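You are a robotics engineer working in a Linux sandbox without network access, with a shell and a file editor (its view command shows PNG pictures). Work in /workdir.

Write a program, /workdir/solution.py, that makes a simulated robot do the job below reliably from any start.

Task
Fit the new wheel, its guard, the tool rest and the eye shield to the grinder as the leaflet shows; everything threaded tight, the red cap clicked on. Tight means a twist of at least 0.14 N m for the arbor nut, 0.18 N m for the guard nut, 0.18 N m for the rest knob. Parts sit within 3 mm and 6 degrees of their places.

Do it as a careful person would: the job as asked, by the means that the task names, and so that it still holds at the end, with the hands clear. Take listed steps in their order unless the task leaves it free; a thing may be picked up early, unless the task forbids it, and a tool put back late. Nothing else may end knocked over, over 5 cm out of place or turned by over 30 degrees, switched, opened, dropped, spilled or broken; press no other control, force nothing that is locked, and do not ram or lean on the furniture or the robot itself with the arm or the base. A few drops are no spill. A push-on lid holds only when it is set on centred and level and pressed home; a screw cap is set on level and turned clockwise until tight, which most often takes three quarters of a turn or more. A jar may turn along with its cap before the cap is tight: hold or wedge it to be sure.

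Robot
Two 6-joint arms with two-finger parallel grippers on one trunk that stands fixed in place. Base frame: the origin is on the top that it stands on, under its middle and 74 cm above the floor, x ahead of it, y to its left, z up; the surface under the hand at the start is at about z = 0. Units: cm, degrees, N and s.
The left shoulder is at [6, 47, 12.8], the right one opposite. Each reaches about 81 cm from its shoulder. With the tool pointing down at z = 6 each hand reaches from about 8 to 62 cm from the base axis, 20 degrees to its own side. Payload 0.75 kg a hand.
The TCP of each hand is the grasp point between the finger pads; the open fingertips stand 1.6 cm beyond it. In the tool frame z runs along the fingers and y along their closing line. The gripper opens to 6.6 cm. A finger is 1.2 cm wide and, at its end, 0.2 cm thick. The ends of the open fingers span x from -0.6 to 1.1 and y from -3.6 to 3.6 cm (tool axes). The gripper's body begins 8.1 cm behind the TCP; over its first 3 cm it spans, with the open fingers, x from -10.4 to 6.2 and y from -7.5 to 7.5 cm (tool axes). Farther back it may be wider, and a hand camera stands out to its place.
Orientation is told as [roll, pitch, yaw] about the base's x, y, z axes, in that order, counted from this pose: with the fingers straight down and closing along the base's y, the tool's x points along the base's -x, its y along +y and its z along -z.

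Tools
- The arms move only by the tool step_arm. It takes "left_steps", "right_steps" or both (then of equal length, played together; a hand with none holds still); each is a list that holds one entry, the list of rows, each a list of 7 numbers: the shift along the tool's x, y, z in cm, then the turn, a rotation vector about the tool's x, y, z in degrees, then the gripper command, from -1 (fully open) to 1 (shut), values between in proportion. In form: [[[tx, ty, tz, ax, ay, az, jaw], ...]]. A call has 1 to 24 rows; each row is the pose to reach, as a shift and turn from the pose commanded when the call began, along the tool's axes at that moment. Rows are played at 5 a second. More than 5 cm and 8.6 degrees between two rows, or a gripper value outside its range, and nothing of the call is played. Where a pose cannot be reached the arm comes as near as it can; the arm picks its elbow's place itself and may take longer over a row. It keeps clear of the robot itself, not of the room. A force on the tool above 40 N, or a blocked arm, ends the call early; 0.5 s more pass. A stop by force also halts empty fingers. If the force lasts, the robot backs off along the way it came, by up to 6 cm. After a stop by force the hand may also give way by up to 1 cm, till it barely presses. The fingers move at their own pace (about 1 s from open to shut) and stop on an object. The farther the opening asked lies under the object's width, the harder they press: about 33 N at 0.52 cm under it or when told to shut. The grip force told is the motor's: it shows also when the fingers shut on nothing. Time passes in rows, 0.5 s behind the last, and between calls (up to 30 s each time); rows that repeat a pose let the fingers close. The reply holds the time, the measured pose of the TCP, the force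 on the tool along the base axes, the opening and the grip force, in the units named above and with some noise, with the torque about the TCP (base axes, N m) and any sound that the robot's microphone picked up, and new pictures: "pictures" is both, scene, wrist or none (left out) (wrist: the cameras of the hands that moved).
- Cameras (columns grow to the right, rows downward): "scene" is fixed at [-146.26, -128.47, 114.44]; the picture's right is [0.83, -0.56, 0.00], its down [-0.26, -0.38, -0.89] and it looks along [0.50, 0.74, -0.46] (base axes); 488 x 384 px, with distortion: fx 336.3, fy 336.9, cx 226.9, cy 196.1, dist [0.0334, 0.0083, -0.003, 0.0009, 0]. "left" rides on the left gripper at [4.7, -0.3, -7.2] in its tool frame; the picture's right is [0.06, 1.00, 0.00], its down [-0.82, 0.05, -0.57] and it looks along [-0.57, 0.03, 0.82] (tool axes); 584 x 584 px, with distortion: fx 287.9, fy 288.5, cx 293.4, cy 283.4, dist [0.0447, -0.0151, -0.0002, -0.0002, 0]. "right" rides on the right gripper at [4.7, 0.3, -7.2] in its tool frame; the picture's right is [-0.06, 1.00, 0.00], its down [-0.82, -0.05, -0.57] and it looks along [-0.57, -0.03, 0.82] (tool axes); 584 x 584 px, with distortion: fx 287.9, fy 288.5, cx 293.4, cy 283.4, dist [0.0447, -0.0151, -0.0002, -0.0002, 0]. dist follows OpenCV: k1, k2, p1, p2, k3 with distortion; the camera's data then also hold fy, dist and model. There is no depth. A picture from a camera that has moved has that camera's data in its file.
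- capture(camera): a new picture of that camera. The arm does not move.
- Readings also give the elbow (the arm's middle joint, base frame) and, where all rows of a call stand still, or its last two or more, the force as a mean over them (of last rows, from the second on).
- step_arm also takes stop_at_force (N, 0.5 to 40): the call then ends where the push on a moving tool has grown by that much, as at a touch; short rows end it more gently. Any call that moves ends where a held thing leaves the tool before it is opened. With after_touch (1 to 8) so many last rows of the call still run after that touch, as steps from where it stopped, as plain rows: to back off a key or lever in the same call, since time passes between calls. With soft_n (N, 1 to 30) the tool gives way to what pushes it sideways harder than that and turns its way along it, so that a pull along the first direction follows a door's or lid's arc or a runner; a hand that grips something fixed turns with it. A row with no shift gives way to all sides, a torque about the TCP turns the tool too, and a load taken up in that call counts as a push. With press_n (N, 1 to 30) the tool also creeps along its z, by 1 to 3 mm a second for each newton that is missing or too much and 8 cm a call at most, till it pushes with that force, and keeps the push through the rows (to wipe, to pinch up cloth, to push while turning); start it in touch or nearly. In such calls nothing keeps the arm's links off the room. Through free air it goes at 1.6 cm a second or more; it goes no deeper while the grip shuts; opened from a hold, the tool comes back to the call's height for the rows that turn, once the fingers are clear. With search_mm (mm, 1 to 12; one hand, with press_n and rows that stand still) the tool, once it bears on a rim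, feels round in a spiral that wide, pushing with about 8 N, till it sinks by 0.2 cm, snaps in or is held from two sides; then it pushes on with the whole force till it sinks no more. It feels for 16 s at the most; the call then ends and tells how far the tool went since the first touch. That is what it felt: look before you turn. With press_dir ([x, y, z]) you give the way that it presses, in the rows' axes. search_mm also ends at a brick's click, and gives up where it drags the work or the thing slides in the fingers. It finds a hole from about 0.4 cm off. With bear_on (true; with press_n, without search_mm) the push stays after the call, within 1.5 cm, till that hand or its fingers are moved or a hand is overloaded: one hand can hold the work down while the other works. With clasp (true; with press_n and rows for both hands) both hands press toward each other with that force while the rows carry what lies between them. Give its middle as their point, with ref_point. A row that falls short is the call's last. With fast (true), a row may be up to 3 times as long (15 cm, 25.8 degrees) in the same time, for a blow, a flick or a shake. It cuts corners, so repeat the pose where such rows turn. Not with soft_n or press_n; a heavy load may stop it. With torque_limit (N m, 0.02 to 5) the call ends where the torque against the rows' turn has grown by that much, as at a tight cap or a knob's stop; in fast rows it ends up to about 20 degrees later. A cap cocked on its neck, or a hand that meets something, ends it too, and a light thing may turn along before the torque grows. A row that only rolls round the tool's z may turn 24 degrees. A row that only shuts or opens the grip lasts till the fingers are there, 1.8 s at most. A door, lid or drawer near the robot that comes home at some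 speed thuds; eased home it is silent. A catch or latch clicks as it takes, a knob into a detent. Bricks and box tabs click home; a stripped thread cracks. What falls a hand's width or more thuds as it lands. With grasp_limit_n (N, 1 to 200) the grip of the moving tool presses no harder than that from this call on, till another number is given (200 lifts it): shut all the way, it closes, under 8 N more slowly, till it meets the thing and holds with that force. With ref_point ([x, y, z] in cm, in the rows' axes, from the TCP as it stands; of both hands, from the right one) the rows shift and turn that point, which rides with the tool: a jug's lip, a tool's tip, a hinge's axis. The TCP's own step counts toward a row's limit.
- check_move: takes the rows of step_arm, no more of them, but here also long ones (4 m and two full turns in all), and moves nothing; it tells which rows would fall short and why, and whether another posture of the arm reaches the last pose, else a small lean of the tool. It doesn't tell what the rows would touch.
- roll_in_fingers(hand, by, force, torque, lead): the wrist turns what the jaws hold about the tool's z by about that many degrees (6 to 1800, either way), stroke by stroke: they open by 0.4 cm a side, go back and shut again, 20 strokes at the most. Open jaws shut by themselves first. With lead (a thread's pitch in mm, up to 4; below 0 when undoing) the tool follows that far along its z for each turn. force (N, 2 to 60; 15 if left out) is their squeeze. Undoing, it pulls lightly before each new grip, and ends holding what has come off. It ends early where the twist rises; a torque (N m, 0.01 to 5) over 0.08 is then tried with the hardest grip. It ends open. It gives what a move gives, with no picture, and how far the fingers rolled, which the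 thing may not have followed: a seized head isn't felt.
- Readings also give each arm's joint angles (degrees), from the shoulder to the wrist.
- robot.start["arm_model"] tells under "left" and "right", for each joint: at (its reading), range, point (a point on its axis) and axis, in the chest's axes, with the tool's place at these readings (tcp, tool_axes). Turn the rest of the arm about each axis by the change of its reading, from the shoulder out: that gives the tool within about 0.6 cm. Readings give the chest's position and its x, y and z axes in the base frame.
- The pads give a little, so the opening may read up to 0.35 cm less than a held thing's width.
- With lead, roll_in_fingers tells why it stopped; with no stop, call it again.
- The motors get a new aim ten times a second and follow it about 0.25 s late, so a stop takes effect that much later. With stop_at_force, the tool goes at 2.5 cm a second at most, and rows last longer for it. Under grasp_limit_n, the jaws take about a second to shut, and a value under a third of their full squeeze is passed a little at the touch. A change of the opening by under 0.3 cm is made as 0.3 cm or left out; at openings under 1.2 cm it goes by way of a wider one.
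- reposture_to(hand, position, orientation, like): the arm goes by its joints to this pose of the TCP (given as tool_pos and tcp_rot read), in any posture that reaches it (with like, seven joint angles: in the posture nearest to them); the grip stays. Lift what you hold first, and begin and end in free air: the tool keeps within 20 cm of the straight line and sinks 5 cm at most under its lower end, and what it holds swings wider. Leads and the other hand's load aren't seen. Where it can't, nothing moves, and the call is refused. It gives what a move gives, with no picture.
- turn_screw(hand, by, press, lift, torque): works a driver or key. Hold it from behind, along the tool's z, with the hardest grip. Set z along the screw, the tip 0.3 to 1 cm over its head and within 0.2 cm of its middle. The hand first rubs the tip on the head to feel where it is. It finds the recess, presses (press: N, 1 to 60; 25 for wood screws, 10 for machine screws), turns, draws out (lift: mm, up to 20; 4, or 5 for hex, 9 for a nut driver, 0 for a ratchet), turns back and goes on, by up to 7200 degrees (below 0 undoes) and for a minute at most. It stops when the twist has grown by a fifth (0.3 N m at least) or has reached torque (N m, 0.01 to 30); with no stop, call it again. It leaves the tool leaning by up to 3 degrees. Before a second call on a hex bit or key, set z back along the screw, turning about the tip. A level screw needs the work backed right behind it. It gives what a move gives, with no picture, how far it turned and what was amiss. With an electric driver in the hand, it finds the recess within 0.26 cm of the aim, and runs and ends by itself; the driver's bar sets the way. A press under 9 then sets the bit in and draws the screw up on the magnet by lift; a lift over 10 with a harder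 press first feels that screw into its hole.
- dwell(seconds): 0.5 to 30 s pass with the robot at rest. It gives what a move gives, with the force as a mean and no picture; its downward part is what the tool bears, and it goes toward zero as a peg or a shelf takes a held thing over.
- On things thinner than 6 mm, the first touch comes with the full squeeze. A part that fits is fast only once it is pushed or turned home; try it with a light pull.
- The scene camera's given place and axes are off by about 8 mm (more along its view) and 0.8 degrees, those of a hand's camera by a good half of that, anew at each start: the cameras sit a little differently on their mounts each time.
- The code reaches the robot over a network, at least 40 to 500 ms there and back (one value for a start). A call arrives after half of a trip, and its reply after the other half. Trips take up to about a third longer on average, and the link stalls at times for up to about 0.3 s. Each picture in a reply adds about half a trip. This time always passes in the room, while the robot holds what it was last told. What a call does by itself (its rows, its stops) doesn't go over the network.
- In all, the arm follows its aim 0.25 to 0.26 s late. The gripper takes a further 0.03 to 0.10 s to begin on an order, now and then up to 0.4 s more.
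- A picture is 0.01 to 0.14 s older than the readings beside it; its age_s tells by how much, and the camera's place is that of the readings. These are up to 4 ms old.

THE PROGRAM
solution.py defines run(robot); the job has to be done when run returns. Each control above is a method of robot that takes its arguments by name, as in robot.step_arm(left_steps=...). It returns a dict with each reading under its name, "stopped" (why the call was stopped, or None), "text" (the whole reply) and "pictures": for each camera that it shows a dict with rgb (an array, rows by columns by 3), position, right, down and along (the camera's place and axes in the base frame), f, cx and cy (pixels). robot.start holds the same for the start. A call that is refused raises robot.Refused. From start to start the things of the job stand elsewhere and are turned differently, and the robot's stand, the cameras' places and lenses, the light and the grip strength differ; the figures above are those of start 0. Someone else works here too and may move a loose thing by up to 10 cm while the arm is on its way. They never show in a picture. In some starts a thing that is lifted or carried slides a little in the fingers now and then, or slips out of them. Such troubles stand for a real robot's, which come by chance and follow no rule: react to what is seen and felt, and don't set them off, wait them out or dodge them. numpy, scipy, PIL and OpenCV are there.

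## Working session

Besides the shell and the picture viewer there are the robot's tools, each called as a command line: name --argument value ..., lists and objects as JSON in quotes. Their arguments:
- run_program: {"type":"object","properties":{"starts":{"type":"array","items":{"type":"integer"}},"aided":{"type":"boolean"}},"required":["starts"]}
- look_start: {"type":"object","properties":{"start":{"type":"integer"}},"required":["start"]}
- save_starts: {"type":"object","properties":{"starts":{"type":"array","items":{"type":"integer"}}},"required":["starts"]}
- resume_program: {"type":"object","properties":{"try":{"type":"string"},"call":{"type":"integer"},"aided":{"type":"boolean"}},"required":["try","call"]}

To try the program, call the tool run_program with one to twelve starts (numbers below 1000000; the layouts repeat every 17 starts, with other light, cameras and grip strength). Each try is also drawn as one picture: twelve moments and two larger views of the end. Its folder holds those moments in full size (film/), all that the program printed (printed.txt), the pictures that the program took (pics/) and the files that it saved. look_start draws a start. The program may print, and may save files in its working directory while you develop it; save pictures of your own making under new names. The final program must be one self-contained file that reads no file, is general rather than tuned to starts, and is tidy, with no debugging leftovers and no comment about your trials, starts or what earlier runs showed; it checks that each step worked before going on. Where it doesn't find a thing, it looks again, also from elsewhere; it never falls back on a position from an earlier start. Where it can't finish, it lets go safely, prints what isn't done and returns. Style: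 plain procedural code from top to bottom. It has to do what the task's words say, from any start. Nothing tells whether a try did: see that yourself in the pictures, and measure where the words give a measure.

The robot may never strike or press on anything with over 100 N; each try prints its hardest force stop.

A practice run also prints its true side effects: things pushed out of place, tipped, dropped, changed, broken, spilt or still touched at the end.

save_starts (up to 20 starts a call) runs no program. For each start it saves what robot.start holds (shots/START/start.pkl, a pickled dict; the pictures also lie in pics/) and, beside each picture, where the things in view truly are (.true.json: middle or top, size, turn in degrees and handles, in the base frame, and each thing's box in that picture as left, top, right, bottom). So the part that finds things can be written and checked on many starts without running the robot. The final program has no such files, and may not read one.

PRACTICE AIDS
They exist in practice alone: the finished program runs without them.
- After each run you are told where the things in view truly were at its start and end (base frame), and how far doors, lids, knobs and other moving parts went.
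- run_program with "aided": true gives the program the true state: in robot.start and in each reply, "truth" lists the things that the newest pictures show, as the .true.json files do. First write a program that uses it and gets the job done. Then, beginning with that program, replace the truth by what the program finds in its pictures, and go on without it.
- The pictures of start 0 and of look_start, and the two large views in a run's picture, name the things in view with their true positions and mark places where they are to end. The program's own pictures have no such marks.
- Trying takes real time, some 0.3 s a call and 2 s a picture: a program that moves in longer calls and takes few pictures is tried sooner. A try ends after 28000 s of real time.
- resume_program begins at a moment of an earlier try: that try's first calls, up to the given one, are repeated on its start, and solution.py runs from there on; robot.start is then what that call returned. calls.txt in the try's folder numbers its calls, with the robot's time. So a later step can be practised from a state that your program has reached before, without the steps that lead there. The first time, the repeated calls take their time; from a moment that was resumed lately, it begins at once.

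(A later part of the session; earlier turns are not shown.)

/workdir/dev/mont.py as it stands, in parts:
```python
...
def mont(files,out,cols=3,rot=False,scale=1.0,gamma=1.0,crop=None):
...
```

run_program --starts '[0,1,2]' --aided true

```text
start 0: the program ran to its end; ended at 118 s after 88 calls; force stops 0; side effects: none; picture: runs/004_start0/film.png
truly, at the start (base frame, cm): guard back middle [43.6, 15.4, 0.7], turned -164.0 degrees; shaft collar middle [40.6, 32.4, 0.5], turned -14.0 degrees; wheel flange middle [62.2, 29.7, 0.4], turned -133.0 degrees; wheel flange middle [26.5, -2.1, 0.4], turned -116.0 degrees; wheel bush middle [29.3, -15.0, 0.8], turned 111.0 degrees; new grinding wheel middle [25.9, 23.5, 3.8], turned -127.0 degrees; guard sleeve middle [14.5, -16.2, 2.3], turned -147.0 degrees; guard sleeve middle [41.0, -34.6, 2.3], turned 60.0 degrees; guard sleeve middle [19.5, -25.2, 2.3], turned -26.0 degrees; guard hood middle [45.0, -22.1, 3.1], turned -91.0 degrees; tool rest middle [22.8, -15.1, 2.6], turned -92.0 degrees; spark guard middle [42.5, -40.0, 2.1], turned 72.0 degrees; eye shield middle [26.7, 44.2, 2.4], turned 16.0 degrees; arbor nut middle [49.9, 1.3, 0.6], turned -168.0 degrees; guard nut middle [27.8, -22.1, 0.8], turned 156.0 degrees; guard nut middle [26.2, 5.5, 0.8], turned -110.0 degrees
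truly, at the end (base frame, cm): guard back middle [43.6, 15.4, 0.7], turned -164.0 degrees; shaft collar middle [40.6, 32.4, 0.5], turned -14.0 degrees; wheel flange middle [62.2, 29.7, 0.4], turned -133.0 degrees; wheel flange middle [26.5, -2.1, 0.4], turned -116.0 degrees; new grinding wheel middle [25.9, 23.5, 3.8], turned -127.0 degrees; guard sleeve middle [41.0, -34.6, 2.3], turned 60.0 degrees; guard hood middle [45.0, -22.1, 3.1], turned -91.0 degrees; tool rest middle [22.8, -15.1, 2.6], turned -92.0 degrees; spark guard middle [42.5, -40.0, 2.1], turned 72.0 degrees; eye shield middle [26.7, 44.2, 2.4], turned 16.0 degrees; arbor nut middle [49.9, 1.3, 0.6], turned -168.0 degrees; peg board middle [36.8, -39.5, 1.4], turned -90.0 degrees; wheel end leaflet middle [64.0, -30.6, 13.3], turned -90.0 degrees; swivel head middle [40.0, 69.5, 3.3], turned -90.0 degrees; wheel block middle [25.9, 23.5, 1.5], turned -127.0 degrees
4] err [-0.07 -0.1  -0.31] dq [-0.55  0.44  0.04  0.85  0.23 -0.63] F [0.5, -0.5, 1.0] w 6.6 None [] t 98.2
72 j4 right cmd [ 39.33 -40.2   19.77] err [-0.13 -0.08 -0.34] dq [-0.55  0.44  0.04  0.85  0.43 -0.63] F [1.0, -0.7, -0.2] w 6.6 None [] t 99.4
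73 j4 right cmd [ 39.43 -40.18  19.8 ] err [-0.18 -0.05 -0.34] dq [-0.55  0.44  0.04  0.95  0.53 -0.63] F [-0.9, -1.0, -1.3] w 6.6 None [] t 100.5
74 j4 right cmd [ 39.53 -40.15  19.83] err [-0.01 -0.08 -0.28] dq [-0.45  0.44  0.04  0.75  0.23 -0.43] F [2.7, 0.5, 1.8] w 6.6 None [] t 101.7
75 j4 right cmd [ 39.62 -40.12  19.87] err [-0.09 -0.11 -0.32] dq [-0.45  0.44  0.04  0.75  0.43 -0.43] F [0.2, 0.6, -1.2] w 6.6 None [] t 102.9
76 j4 right cmd [ 40. -40.  20.] err [-0.2  -0.11 -0.33] dq [-0.45  0.44  0.04  0.75  0.63 -0.43] F [0.4, 0.4, 0.5] w 6.6 None [] t 104.1
77 j5 right cmd [ 40. -40.  20.] err [-0.12 -0.06 -0.3 ] dq [-0.55  0.34  0.04  0.85  0.43 -0.93] F [-0.2, -0.3, -0.6] w 6.6 None [] t 105.3
78 j5 right cmd [ 40. -40.  20.] err [-0.12 -0.06 -0.29] dq [-0.55  0.34  0.04  0.85  0.43 -1.23] F [1.1, -0.1, 0.4] w 6.6 None [] t 106.4
79 j5 right cmd [ 40. -40.  20.] err [ 0.03 -0.03 -0.24] dq [-0.55  0.34  0.04  0.85 -0.07 -1.03] F [2.3, 0.1, 0.3] w 6.6 None [] t 107.7
80 j5 right cmd [ 40. -40.  20.] err [ 0.03 -0.03 -0.24] dq [-0.55  0.34  0.04  0.95  0.03 -0.73] F [1.0, -0.1, -0.7] w 6.6 None [] t 108.8
81 j5 right cmd [ 40. -40.  20.] err [ 0.03 -0.03 -0.24] dq [-0.55  0.34  0.04  0.95 -0.07 -0.33] F [3.0, 1.1, 2.3] w 6.6 None [] t 110.0
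82 j5 right cmd [ 40. -40.  20.] err [ 0.01 -0.09 -0.26] dq [-0.55  0.34  0.14  0.75 -0.07 -0.13] F [1.1, 0.4, -0.2] w 6.6 None [] t 111.2
83 j5 right cmd [ 40. -40.  20.] err [ 0.   -0.08 -0.26] dq [-0.55  0.34  0.14  0.75 -0.07  0.17] F [2.2, -0.1, -0.9] w 6.6 None [] t 112.3
84 j5 right cmd [ 40. -40.  20.] err [-0.02 -0.09 -0.26] dq [-0.45  0.34  0.14  0.75  0.03 -0.43] F [0.7, 0.0, -1.2] w 6.6 None [] t 113.5
85 j5 right cmd [ 40. -40.  20.] err [-0.02 -0.09 -0.25] dq [-0.45  0.34  0.14  0.75  0.03 -0.03] F [1.6, -0.1, 0.3] w 6.6 None [] t 114.7
86 j5 right cmd [ 40. -40.  20.] err [-0.02 -0.07 -0.24] dq [-0.35  0.34  0.14  0.45  0.03  0.27] F [1.6, 0.0, -0.6] w 6.6 None [] t 115.9
87 j5 right cmd [ 40. -40.  20.] err [-0.03 -0.04 -0.24] dq [-0.45  0.34  0.04  0.85  0.03 -0.33] F [-0.4, 0.4, -0.2] w 6.6 None [] t 117.0
88 j5 right cmd [ 40. -40.  20.] err [-0.03 -0.05 -0.24] dq [-0.45  0.34  0.04  0.85  0.03 -0.13] F [-0.5, -0.1, -1.2] w 6.6 None [] t 118.2

start 1: the program ran to its end; ended at 158 s after 64 calls; force stops 0; side effects: none; picture: runs/004_start1/film.png
truly, at the start (base frame, cm): guard back middle [54.8, -9.0, 0.7], turned 126.0 degrees; wheel flange middle [34.3, 15.6, 0.4], turned -145.0 degrees; wheel bush middle [23.3, -20.7, 0.8], turned 78.0 degrees; new grinding wheel middle [49.3, 13.2, 3.8], turned -113.0 degrees; guard sleeve middle [43.5, -71.1, 2.3], turned -9.0 degrees; guard sleeve middle [20.7, -56.3, 2.3], turned -179.0 degrees; guard sleeve middle [28.2, -45.9, 2.3], turned 173.0 degrees; guard hood middle [45.7, -43.5, 3.1], turned -90.0 degrees; spark guard middle [29.9, -62.3, 2.1], turned 146.0 degrees; eye shield middle [17.7, -12.7, 2.4], turned -26.0 degrees; arbor nut middle [25.2, -32.6, 0.6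], turned -69.0 degrees; guard nut middle [32.9, -43.2, 0.8], turned -89.0 degrees; guard nut middle [12.4, -64.0, 0.8], turned 16.0 degrees; rest knob middle [20.9, -38.5, 1.3], turned 129.0 degrees; swivel head middle [40.0, 49.5, 3.3], turned -90.0 degrees; peg board middle [36.8, -59.5, 1.4], turned -90.0 degrees
truly, at the end (base frame, cm): motor bearing middle [21.0, 16.9, 0.6], turned -34.0 degrees; guard back middle [54.8, -9.0, 0.7], turned 126.0 degrees; shaft collar middle [37.8, -7.0, 0.5], turned -57.0 degrees; wheel flange middle [32.1, 3.6, 0.4], turned 97.0 degrees; wheel flange middle [34.3, 15.6, 0.4], turned -145.0 degrees; wheel bush middle [23.3, -20.7, 0.8], turned 78.0 degrees; new grinding wheel middle [49.3, 13.2, 3.8], turned -113.0 degrees; guard sleeve middle [43.5, -71.1, 2.3], turned -9.0 degrees; guard sleeve middle [20.7, -56.3, 2.3], turned -179.0 degrees; guard sleeve middle [28.2, -45.9, 2.3], turned 173.0 degrees; guard hood middle [45.7, -43.5, 3.1], turned -90.0 degrees; spark guard middle [29.9, -62.3, 2.1], turned 146.0 degrees; eye shield middle [17.7, -12.7, 2.4], turned -26.0 degrees; arbor nut middle [25.2, -32.6, 0.6], turned -69.0 degrees; guard nut middle [32.9, -43.2, 0.8], turned -89.0 degrees; guard nut middle [13.4, -22.3, 0.8], turned -71.0 degrees
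.5, 0.5, -4.6] w 6.6 None [] t 118.3
50 None right cmd [ 23.22 -37.17  22.  ] err [ 0.4   0.11 -0.15] dq [-0.1   0.94 -0.42 -0.2  -0.32 -0.2 ] F [5.9, 3.3, 1.4] w 6.6 None [] t 120.5
51 rest knob right cmd [ 23.22 -37.17   7.83] err [0.22 0.02 0.41] dq [ 0.2  -0.56 -0.41 -0.4   0.37  0.1 ] F [0.8, -0.3, 3.6] w 6.6 None [] t 122.2
52 None right cmd [ 23.22 -37.17  13.  ] err [-0.18 -0.21 -0.65] dq [ 0.2   0.93  0.81 -0.4  -0.44  0.1 ] F [-0.1, -0.9, -4.7] w 6.6 None [] t 123.6
53 rest knob right cmd [ 18.91 -37.34   8.3 ] err [ 0.15 -0.1  -0.01] dq [-0.1   0.74 -0.31 -0.4   0.27 -0.09] F [4.8, 3.1, 0.5] w 6.6 None [] t 126.3
54 None right cmd [ 18.91 -37.34  13.  ] err [-0.19 -0.28 -0.62] dq [ 0.1   0.6   0.97 -0.4  -0.47  0.31] F [0.9, -0.5, -5.4] w 6.6 None [] t 127.6
55 rest knob right cmd [ 20.89 -41.1    8.26] err [ 0.18 -0.11  0.34] dq [-0.1  -0.71 -0.34 -0.35  0.17 -0.02] F [-0.1, -0.2, 4.5] w 6.6 None [] t 131.8
56 None left cmd [30.01 46.98 22.  ] err [ 0.28 -0.02 -0.14] dq [-0.07  1.13 -0.61  0.    0.37  0.03] F [5.8, 0.4, 2.4] w 6.6 None [] t 133.5
UNREACHABLE left [np.float64(33.47930367578948), np.float64(1.3064452287638515), 22] None
57 wheel flange left cmd [33.48  1.31  7.83] err [ 0.2   0.03 -0.3 ] dq [-0.02  3.26 -5.74  0.5   3.29 -0.  ] F [-4.7, 9.0, -1.4] w 6.6 None [] t 137.9
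UNREACHABLE left [33.48  1.31 13.  ] None
58 wheel flange left cmd [33.21  5.61  8.3 ] err [-0.03  0.21 -1.92] dq [-0.13  2.43 -0.24  0.6   0.21 -0.3 ] F [5.7, -8.9, 0.4] w 6.6 None [] t 140.7
59 None left cmd [33.21  5.61 13.  ] err [-0.05  0.22 -2.48] dq [-0.13  2.42  0.77  0.6  -0.39 -0.2 ] F [-0.6, 0.0, -3.8] w 6.6 None [] t 142.0
60 wheel flange left cmd [29.5   3.55  8.26] err [ 0.16  0.26 -1.88] dq [ 0.17  2.43 -0.36  0.25  0.28  0.28] F [4.4, -9.8, -1.4] w 6.6 None [] t 146.2
61 None left cmd [29.5   3.55 22.  ] err [ 0.24  0.03 -2.21] dq [ 0.07  1.88  1.2   0.39 -0.57  0.01] F [-0.1, 2.3, -3.0] w 6.6 None [] t 148.1
UNREACHABLE left [np.float64(49.61912874527907), np.float64(15.477752586199081), 22] None
62 new grinding wheel left cmd [49.62 15.48  9.8 ] err [-0.16  0.26 -0.17] dq [ 0.05 -0.04  0.43  0.3   0.41 -0.02] F [-9.1, 7.2, -1.5] w 6.6 None [] t 151.7
63 None left cmd [49.62 15.48 13.  ] err [ 0.02  0.14 -0.4 ] dq [ 0.05  0.33  0.24  0.3   0.03 -0.02] F [-10.7, 6.8, -3.1] w 6.6 None [] t 153.0
64 new grinding wheel left cmd [46.89 12.23 10.26] err [ 0.1   0.19 -2.03] dq [ 0.19  2.65 -0.82  0.11  0.69  0.3 ] F [8.8, -8.9, 0.2] w 6.6 None [] t 157.2

start 2: the program ran to its end; ended at 99 s after 46 calls; force stops 0; side effects: none; picture: runs/004_start2/film.png
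truly, at the start (base frame, cm): motor bearing middle [22.1, 38.1, 0.6], turned 21.0 degrees; guard back middle [38.2, 23.5, 0.7], turned -90.0 degrees; wheel flange middle [46.1, 50.4, 0.4], turned 73.0 degrees; wheel flange middle [20.8, 23.0, 0.4], turned -117.0 degrees; wheel bush middle [44.4, 7.9, 0.8], turned 132.0 degrees; new grinding wheel middle [32.1, 39.4, 3.8], turned -79.0 degrees; guard sleeve middle [29.9, -26.6, 2.3], turned -136.0 degrees; guard sleeve middle [22.4, -40.4, 2.3], turned 14.0 degrees; guard sleeve middle [14.4, -26.1, 2.3], turned -155.0 degrees; guard hood middle [36.7, -15.2, 3.1], turned -92.0 degrees; tool rest middle [41.5, -41.2, 2.6], turned -93.0 degrees; spark guard middle [20.6, 0.9, 2.1], turned -15.0 degrees; eye shield middle [56.4, 27.2, 2.4], turned 17.0 degrees; arbor nut middle [50.6, 6.0, 0.6], turned -43.0 degrees; guard nut middle [16.7, 12.3, 0.8], turned 46.0 degrees; guard nut middle [25.1, -6.0, 0.8], turned 72.0 degrees
truly, at the end (base frame, cm): motor bearing middle [22.1, 38.1, 0.6], turned 21.0 degrees; guard back middle [38.2, 23.5, 0.7], turned -90.0 degrees; wheel flange middle [46.1, 50.4, 0.4], turned 73.0 degrees; wheel flange middle [20.8, 23.0, 0.4], turned -117.0 degrees; new grinding wheel middle [32.1, 39.4, 3.8], turned -79.0 degrees; guard sleeve middle [29.9, -26.6, 2.3], turned -136.0 degrees; guard sleeve middle [22.4, -40.4, 2.3], turned 14.0 degrees; guard hood middle [36.7, -15.2, 3.1], turned -92.0 degrees; tool rest middle [41.5, -41.2, 2.6], turned -93.0 degrees; spark guard middle [20.6, 0.9, 2.1], turned -15.0 degrees; eye shield middle [56.4, 27.2, 2.4], turned 17.0 degrees; arbor nut middle [50.6, 6.0, 0.6], turned -43.0 degrees; guard nut middle [16.7, 12.3, 0.8], turned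 46.0 degrees; guard nut middle [25.1, -6.0, 0.8], turned 72.0 degrees; guard nut middle [16.8, -15.8, 0.8], turned 23.0 degrees; post cap middle [20.0, -5.1, 0.7], turned 11.0 degrees
e shield left cmd [56.06 29.47  8.3 ] err [-0.02 -0.11 -1.51] dq [-0.    1.98 -0.45 -0.3   0.07  0.05] F [11.7, -3.8, -0.6] w 6.6 None [] t 64.1
31 None left cmd [56.06 29.47 13.  ] err [-0.15  0.02 -2.11] dq [ 0.1   1.86  0.9  -0.3  -0.56  0.25] F [-0.3, -0.4, -4.2] w 6.6 None [] t 65.3
32 eye shield left cmd [54.37 25.58  8.26] err [-0.04  0.13 -1.49] dq [ 0.38  1.89 -0.48 -0.73  0.23  0.59] F [9.1, -4.0, -0.2] w 6.6 None [] t 69.5
33 None left cmd [54.37 25.58 22.  ] err [ 0.01  0.15 -0.02] dq [ 0.38 -0.39  0.68 -0.65 -0.46  0.3 ] F [-9.6, 5.7, -4.2] w 6.6 None [] t 71.2
34 None left cmd [24.44 36.81 22.  ] err [ 0.38 -0.08  0.09] dq [ 0.33  0.36 -0.49 -0.1  -0.28  0.1 ] F [5.3, -2.7, 0.1] w 6.6 None [] t 74.1
35 motor bearing left cmd [24.44 36.81  7.83] err [ 0.22 -0.19  0.57] dq [ 0.03 -0.87 -0.46 -0.2   0.23  0.1 ] F [1.3, 0.0, 2.7] w 6.6 None [] t 75.8
36 None left cmd [24.44 36.81 13.  ] err [-0.08 -0.03 -0.55] dq [ 0.03  0.63  0.72 -0.2  -0.84  0.1 ] F [-0.7, -0.7, -3.6] w 6.6 None [] t 77.0
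37 motor bearing left cmd [22.06 40.4   8.3 ] err [ 0.02 -0.2  -0.03] dq [-0.05  0.17  0.04 -0.4  -0.31 -0.09] F [4.2, -2.9, 1.7] w 6.6 None [] t 79.5
38 None left cmd [22.06 40.4  13.  ] err [-0.3   0.05 -0.51] dq [ 0.15 -0.16  1.12 -0.4  -0.77  0.11] F [1.0, -1.5, -4.0] w 6.6 None [] t 80.7
39 motor bearing left cmd [19.88 36.76  8.26] err [ 0.05 -0.05  0.34] dq [ 0.52 -1.03 -0.11 -0.37 -0.06  0.54] F [1.3, -0.3, 2.9] w 6.6 None [] t 84.8
40 None left cmd [19.88 36.76 22.  ] err [-0.12  0.17 -0.5 ] dq [ 0.22 -0.38  1.19 -0.14 -0.7  -0.18] F [2.0, 0.6, -4.0] w 6.6 None [] t 86.6
41 None left cmd [34.67 38.65 22.  ] err [-0.48  0.06  0.  ] dq [ 0.03 -1.24  1.4  -0.2  -0.66 -0.2 ] F [-5.2, 1.5, -3.5] w 6.6 None [] t 88.9
42 new grinding wheel left cmd [34.67 38.65 10.83] err [-0.06 -0.15  0.21] dq [ 0.03 -0.67  0.34 -0.5  -0.37  0.1 ] F [1.2, 0.1, 3.3] w 6.6 None [] t 90.5
43 None left cmd [34.67 38.65 13.  ] err [-0.39 -0.06 -0.99] dq [ 0.03  0.87  1.27 -0.5  -0.94  0.1 ] F [-0.1, 0.1, -4.5] w 6.6 None [] t 91.5
44 new grinding wheel left cmd [31.55 41.63  9.8 ] err [ 0.03 -0.19 -0.22] dq [ 0.06  0.73 -0.14 -0.6   0.01  0.52] F [5.8, -2.3, 0.9] w 6.6 None [] t 94.0
45 None left cmd [31.55 41.63 13.  ] err [-0.12 -0.08 -0.69] dq [ 0.16  0.89  0.6  -0.6  -0.59  0.62] F [0.0, -0.5, -4.8] w 6.6 None [] t 95.2
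46 new grinding wheel left cmd [30.22 37.6  10.26] err [ 0.07 -0.05 -0.15] dq [ 0.45  0.49 -0.18 -0.73 -0.22  0.59] F [5.1, -2.9, 0.5] w 6.6 None [] t 99.3
```

```bash
cd /workdir; ls runs
```

```text
002_start1
003_start0
004_start0
004_start1
004_start2
```

```bash
cd /workdir; ls -l --time-style=full-iso runs/004_start*/log.pkl runs/004_start*/film.png runs/004_start*/solution.py | cut -c30-; grep -E " j[0-5] |UNREA" runs/004_start0/printed.txt | sed -E 's/cmd \[[^]]*\] //; s/ w 6.6.*//; s/right //' | head -64; ls runs/004_start0/pics/*.png | wc -l
```

```text
8822 1970-01-01 00:00:00.000000000 +0000 runs/004_start0/film.png
4229 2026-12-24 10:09:27.008630331 +0000 runs/004_start0/log.pkl
6925 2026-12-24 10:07:07.043062426 +0000 runs/004_start0/solution.py
4168 1970-01-01 00:00:00.000000000 +0000 runs/004_start1/film.png
9146 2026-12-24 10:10:09.832628408 +0000 runs/004_start1/log.pkl
6925 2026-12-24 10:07:05.855712795 +0000 runs/004_start1/solution.py
8799 1970-01-01 00:00:00.000000000 +0000 runs/004_start2/film.png
1986 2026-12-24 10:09:21.728630568 +0000 runs/004_start2/log.pkl
6925 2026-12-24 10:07:09.387379987 +0000 runs/004_start2/solution.py
UNREACHABLE [ 64.03 -13.    25.45] None
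UNREACHABLE [ 64.03 -20.    25.45] None
UNREACHABLE [ 64.03 -27.    25.45] None
UNREACHABLE [ 60.08 -13.    17.93] None
17 j0 err [ 0.11 -0.15 -0.77] dq [-0.65  1.04  0.34  0.65 -0.27 -0.33] F [3.1, 0.6, -2.8]
18 j0 err [ 0.09 -0.11 -0.73] dq [-0.65  0.94  0.34  0.75 -0.27 -0.43] F [2.0, 0.4, -1.1]
19 j0 err [ 0.11 -0.17 -0.71] dq [-0.75  0.94  0.24  0.95 -0.27 -0.53] F [3.3, -0.1, -0.6]
20 j0 err [ 0.03  0.03 -0.69] dq [-0.45  0.94  0.24  1.05 -0.27 -0.73] F [3.0, 1.6, -2.0]
21 j0 err [ 0.04  0.03 -0.66] dq [-0.25  0.84  0.24  0.55 -0.17 -0.33] F [4.1, 1.9, -0.9]
22 j0 err [ 0.02  0.07 -0.66] dq [-0.35  0.84  0.34  0.85 -0.17 -0.73] F [4.0, 2.0, -0.1]
23 j0 err [-0.01  0.1  -0.66] dq [-0.35  0.84  0.34  0.95 -0.17 -0.73] F [3.5, 2.3, 0.2]
24 j0 err [-0.13  0.1  -0.7 ] dq [-0.25  0.74  0.34  0.95  0.13 -0.73] F [0.7, 0.7, -2.8]
25 j0 err [-0.1   0.15 -0.64] dq [-0.15  0.74  0.34  0.75  0.03 -0.53] F [2.9, 1.7, 0.1]
26 j0 err [-0.05 -0.1  -0.61] dq [-0.55  0.74  0.34  0.95  0.03 -0.63] F [2.1, 1.0, -1.5]
27 j0 err [-0.08  0.01 -0.63] dq [-0.45  0.74  0.34  1.05  0.03 -0.93] F [0.5, 0.4, -2.1]
28 j0 err [-0.05 -0.05 -0.56] dq [-0.55  0.64  0.34  0.95  0.03 -0.93] F [1.9, 1.6, 0.0]
29 j1 err [-0.21 -0.15  0.15] dq [-0.55 -0.66  0.34  0.95  0.03 -0.93] F [-4.2, -1.1, -1.4]
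30 j1 err [-0.22 -0.16  0.28] dq [-0.55 -0.76  0.34  0.95  0.03 -0.93] F [-2.3, -0.9, 1.1]
31 j1 err [-0.2  -0.13  0.21] dq [-0.55 -0.66  0.34  0.95 -0.07 -0.93] F [-2.7, 0.0, 0.2]
32 j1 err [-0.17 -0.12  0.03] dq [-0.55 -0.36  0.34  0.95 -0.07 -0.93] F [-0.8, 0.1, 0.7]
33 j1 err [-0.14 -0.1  -0.16] dq [-0.55 -0.06  0.34  0.95 -0.07 -0.93] F [-2.6, 0.1, -1.0]
34 j1 err [-0.09 -0.09 -0.32] dq [-0.55  0.24  0.24  0.85 -0.07 -0.93] F [0.9, 0.5, 0.7]
35 j1 err [-0.06 -0.08 -0.49] dq [-0.55  0.54  0.24  0.85 -0.07 -0.93] F [-0.5, 0.7, -1.8]
36 j1 err [-0.1  -0.06 -0.66] dq [-0.55  0.84  0.24  1.05  0.13 -0.93] F [3.5, 1.3, -0.6]
37 j1 err [-0.06 -0.03 -0.81] dq [-0.65  1.04  0.24  1.15  0.13 -0.93] F [2.6, 1.1, -0.8]
38 j1 err [-0.04 -0.09 -0.74] dq [-0.45  1.04  0.24  0.75  0.23 -0.73] F [4.7, 1.6, 0.4]
39 j1 err [ 0.   -0.08 -0.75] dq [-0.45  1.04  0.24  0.65  0.03 -0.63] F [4.6, 2.1, 0.5]
40 j1 err [ 0.03 -0.03 -0.78] dq [-0.35  1.04  0.24  0.65  0.03 -0.63] F [5.3, 0.6, 0.9]
41 j2 err [ 0.06  0.03 -0.57] dq [-0.35  0.94  0.14  0.75 -0.17 -0.63] F [5.1, 1.5, 1.2]
42 j2 err [ 0.14  0.01 -0.48] dq [-0.45  0.84  0.04  0.75 -0.27 -0.63] F [5.3, 0.6, 0.4]
43 j2 err [ 0.07  0.02 -0.59] dq [-0.45  0.84  0.24  0.75 -0.37 -0.63] F [4.3, 1.2, 1.0]
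44 j2 err [-0.1  -0.03 -0.78] dq [-0.45  0.84  0.54  0.75 -0.27 -0.63] F [0.7, 0.7, -3.5]
45 j2 err [-0.19 -0.05 -0.88] dq [-0.45  0.84  0.74  0.75 -0.17 -0.63] F [1.0, -0.2, -4.0]
46 j2 err [-0.17 -0.06 -0.78] dq [-0.35  0.84  0.54  0.65 -0.07 -0.63] F [-0.4, -0.2, -3.5]
47 j2 err [-0.26 -0.09 -0.88] dq [-0.35  0.74  0.74  0.65  0.03 -0.63] F [0.9, -0.7, -2.9]
48 j2 err [-0.29 -0.06 -0.92] dq [-0.35  0.74  0.74  0.75  0.03 -0.63] F [0.2, 0.1, -0.7]
49 j2 err [-0.18 -0.04 -0.74] dq [-0.35  0.74  0.54  0.85  0.03 -0.63] F [0.2, 1.2, -2.2]
50 j2 err [-0.19 -0.04 -0.74] dq [-0.35  0.74  0.54  0.85  0.03 -0.63] F [-1.1, 0.0, -2.8]
51 j2 err [-0.2  -0.05 -0.76] dq [-0.45  0.64  0.54  0.85  0.03 -0.63] F [0.1, -0.4, -3.4]
52 j2 err [-0.28 -0.09 -0.98] dq [-0.45  0.64  0.94  0.95 -0.07 -0.63] F [0.2, 0.5, -2.3]
53 j3 err [-0.07 -0.14 -0.67] dq [-0.45  0.64  0.54  0.55 -0.07 -0.43] F [-1.0, -0.6, -3.0]
54 j3 err [-0.05 -0.18 -0.62] dq [-0.45  0.64  0.44  0.35 -0.07 -0.43] F [0.0, 0.4, -3.1]
55 j3 err [-0.07 -0.14 -0.53] dq [-0.45  0.64  0.24  0.55  0.23 -0.43] F [0.5, -0.3, -1.2]
56 j3 err [-0.1  -0.04 -0.51] dq [-0.45  0.64  0.24  0.85  0.13 -0.43] F [1.1, 0.9, 0.1]
57 j3 err [-0.08 -0.07 -0.53] dq [-0.45  0.64  0.24  0.75  0.13 -0.43] F [3.3, -0.3, 0.7]
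58 j3 err [-0.1   0.02 -0.53] dq [-0.45  0.54  0.24  1.05  0.13 -0.43] F [2.5, 0.4, 0.1]
59 j3 err [-0.11  0.01 -0.49] dq [-0.45  0.54  0.24  1.05  0.03 -0.43] F [3.1, 1.2, -0.5]
60 j3 err [-0.05  0.01 -0.48] dq [-0.45  0.54  0.24  1.05  0.03 -0.43] F [3.7, 1.5, 0.4]
61 j3 err [-0.08  0.02 -0.51] dq [-0.45  0.54  0.34  1.05 -0.07 -0.43] F [1.6, 0.1, -0.2]
62 j3 err [-0.04 -0.08 -0.47] dq [-0.45  0.54  0.34  0.75 -0.07 -0.33] F [-0.1, -0.2, -2.4]
63 j3 err [-0.05 -0.02 -0.45] dq [-0.45  0.54  0.24  0.85 -0.07 -0.23] F [0.6, -0.2, -1.4]
64 j3 err [-0.08  0.01 -0.47] dq [-0.65  0.44  0.24  1.35 -0.07 -0.83] F [-0.4, 0.5, -1.3]
65 j4 err [ 0.08 -0.05 -0.37] dq [-0.55  0.44  0.24  0.95 -0.37 -0.73] F [0.5, -0.3, -1.4]
66 j4 err [-0.05 -0.04 -0.39] dq [-0.55  0.44  0.24  0.95  0.03 -0.73] F [-3.0, -0.9, -2.2]
67 j4 err [ 0.04 -0.01 -0.34] dq [-0.55  0.44  0.14  0.95 -0.27 -0.73] F [1.5, 0.9, -0.4]
68 j4 err [-0.06 -0.04 -0.36] dq [-0.55  0.44  0.14  0.95  0.03 -0.73] F [-0.9, 0.1, -1.7]
69 j4 err [-0.15 -0.07 -0.37] dq [-0.55  0.44  0.14  0.95  0.33 -0.73] F [-0.7, -1.2, -1.2]
70 j4 err [-0.   -0.08 -0.29] dq [-0.55  0.44  0.04  0.85  0.03 -0.63] F [2.5, 0.3, 0.8]
71 j4 err [-0.07 -0.1  -0.31] dq [-0.55  0.44  0.04  0.85  0.23 -0.63] F [0.5, -0.5, 1.0]
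72 j4 err [-0.13 -0.08 -0.34] dq [-0.55  0.44  0.04  0.85  0.43 -0.63] F [1.0, -0.7, -0.2]
73 j4 err [-0.18 -0.05 -0.34] dq [-0.55  0.44  0.04  0.95  0.53 -0.63] F [-0.9, -1.0, -1.3]
74 j4 err [-0.01 -0.08 -0.28] dq [-0.45  0.44  0.04  0.75  0.23 -0.43] F [2.7, 0.5, 1.8]
75 j4 err [-0.09 -0.11 -0.32] dq [-0.45  0.44  0.04  0.75  0.43 -0.43] F [0.2, 0.6, -1.2]
76 j4 err [-0.2  -0.11 -0.33] dq [-0.45  0.44  0.04  0.75  0.63 -0.43] F [0.4, 0.4, 0.5]
17
```

```bash
cd /workdir; cat > /tmp/t.py <<'EOF'
import sys; sys.path.insert(0,'/workdir/dev')
from mont import mont
import pickle
L=pickle.load(open('runs/004_start0/log.pkl','rb'))
ims=[r['pictures']['right']['rgb'][...,::-1].copy() for r in L if r['tag']=='leaf']
print(len(ims))
mont(ims,'/tmp/m1.png',cols=4,rot=True,gamma=0.75,crop=(130,110,460,440),scale=1.4)
EOF
python3 /tmp/t.py
```

```text
14
```

View /tmp/m1.png

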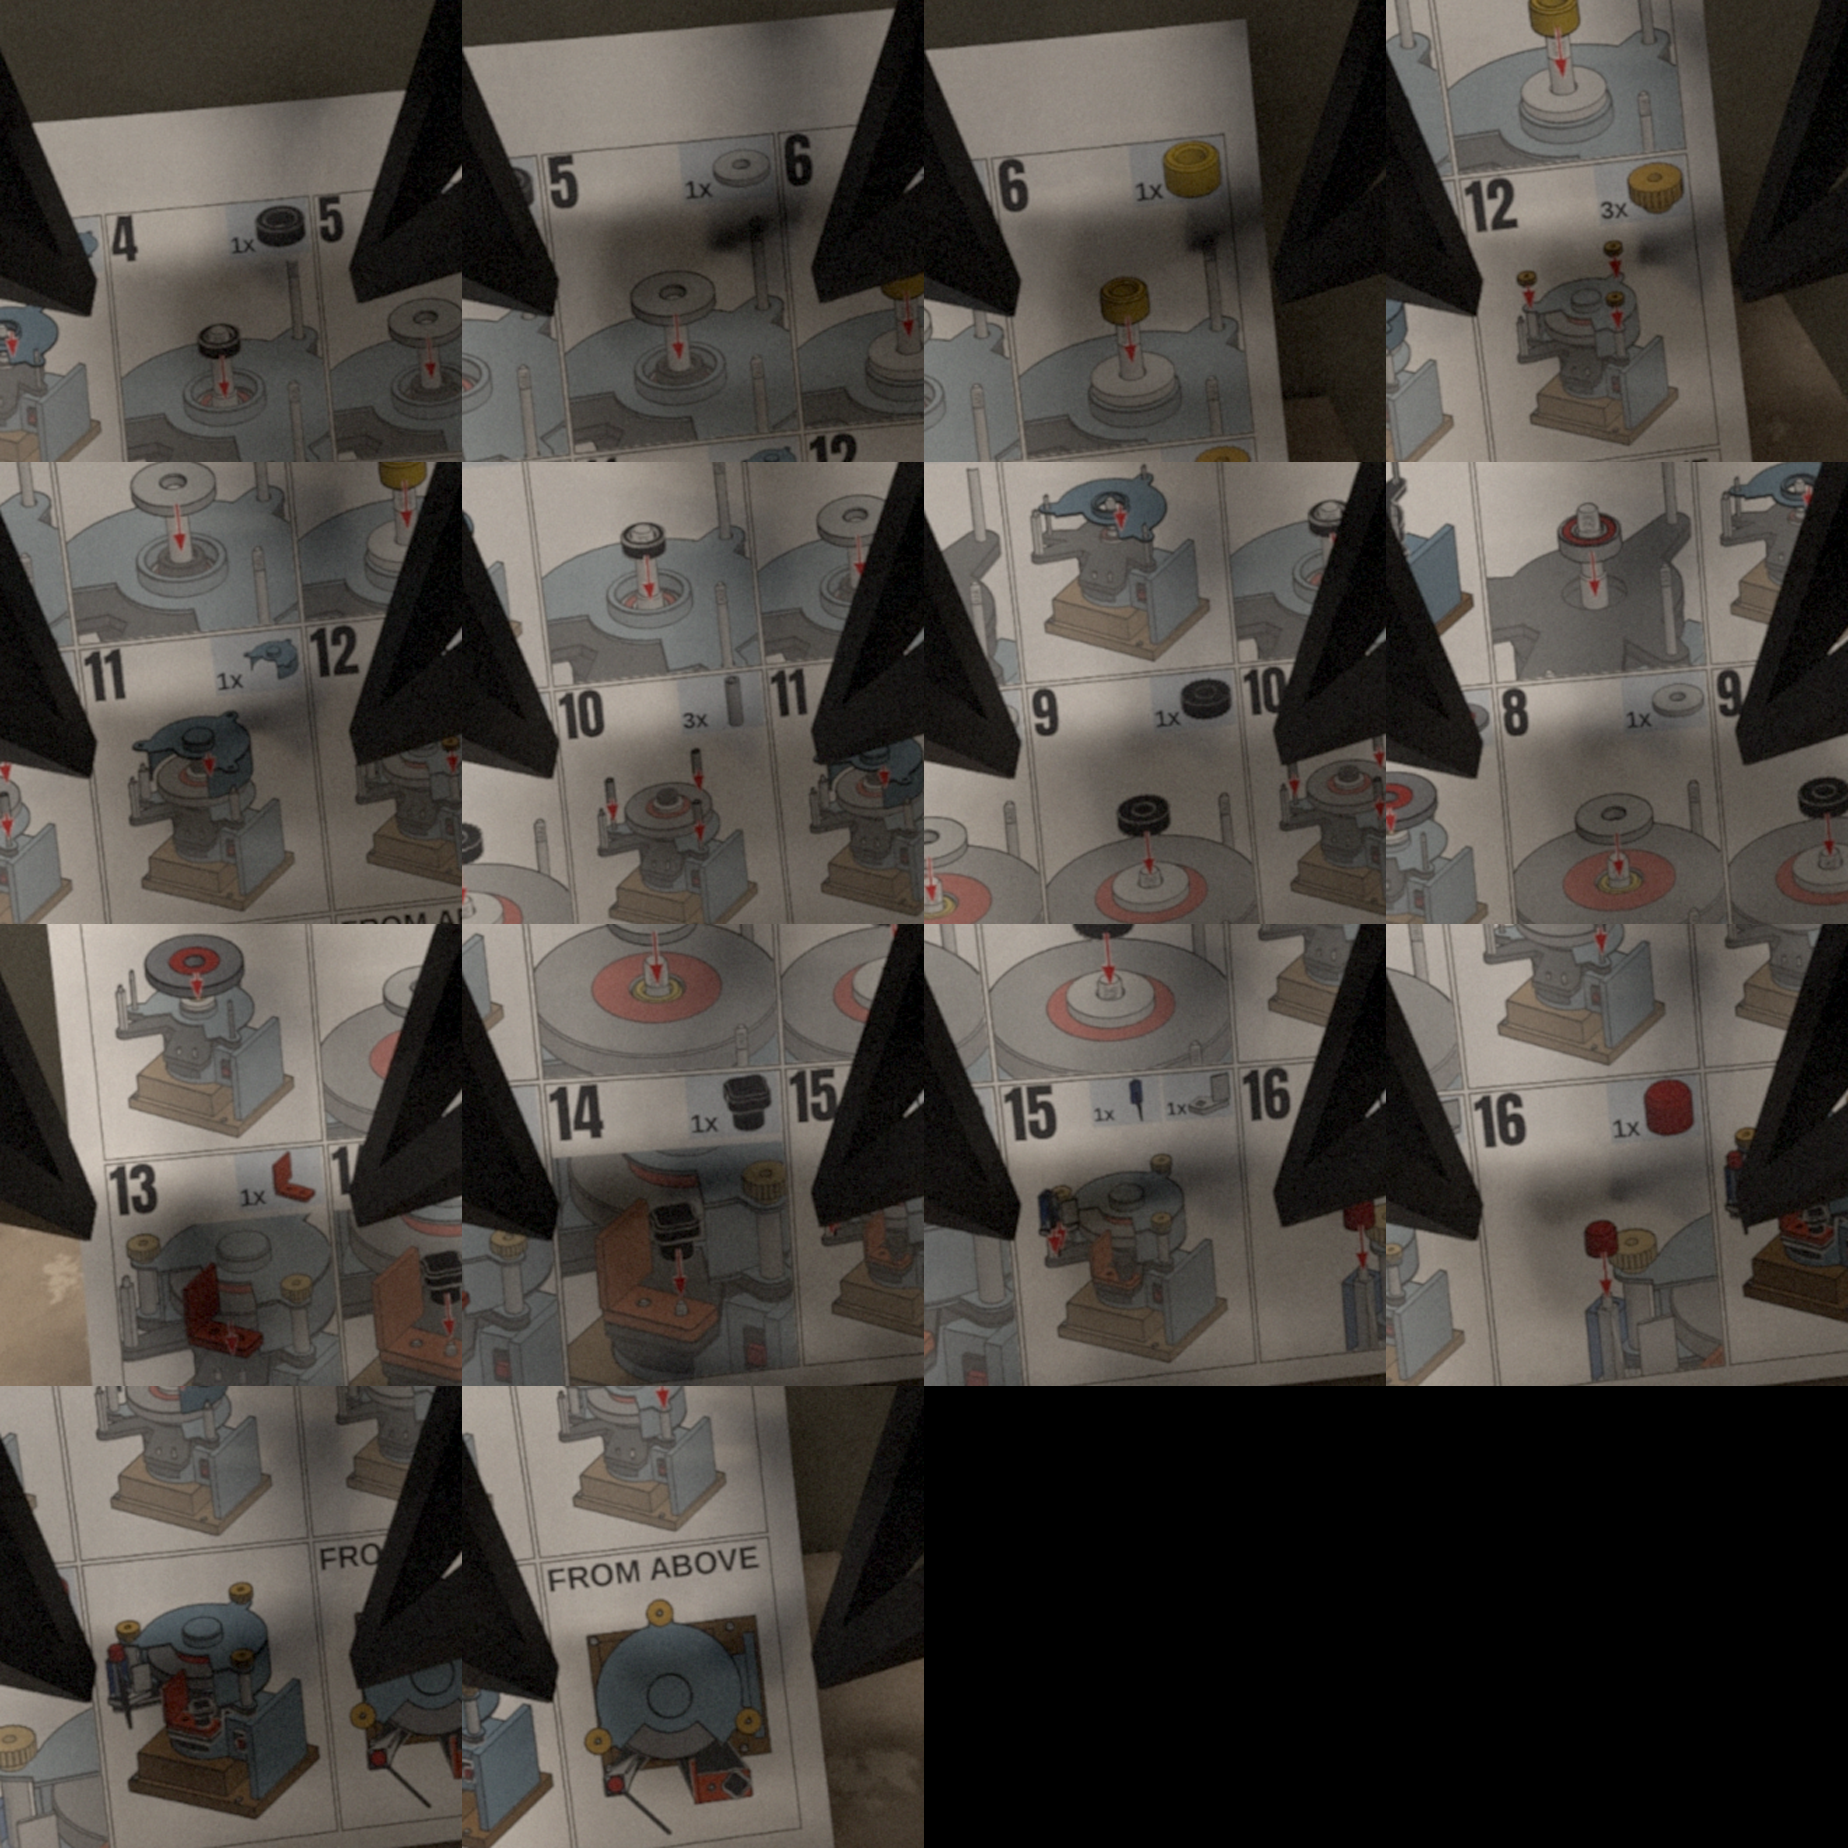

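```bash
cd /workdir; cat > /tmp/t.py <<'EOF'
import sys; sys.path.insert(0,'/workdir/dev')
from mont import mont
import pickle,cv2
L=pickle.load(open('runs/004_start0/log.pkl','rb'))
ims=[r['pictures']['right']['rgb'][::-1,::-1,::-1].copy() for r in L if r['tag']=='leaf']
def cr(i,x,y,w=150): 
    x=int(x/1.4+124); y=int(y/1.4+144); return cv2.fastNlMeansDenoisingColored(ims[i][y:y+w,x:x+w],None,2,3)
mont([cr(10,90,150),cr(10,90,230,150),cr(11,110,270),cr(12,90,200),cr(13,100,260),cr(9,90,240)],'/tmp/m1.png',cols=3,gamma=0.55,scale=3.6)
L=pickle.load(open('runs/004_start1/log.pkl','rb'))
ims=[r['pictures']['right']['rgb'][...,::-1].copy() for r in L if r['tag']=='grinder']
print(len(ims))
mont(ims[:12],'/tmp/m2.png',cols=4,rot=True,gamma=0.7,crop=(80,0,520,440),scale=1)
EOF
python3 /tmp/t.py
```

```text
14
```

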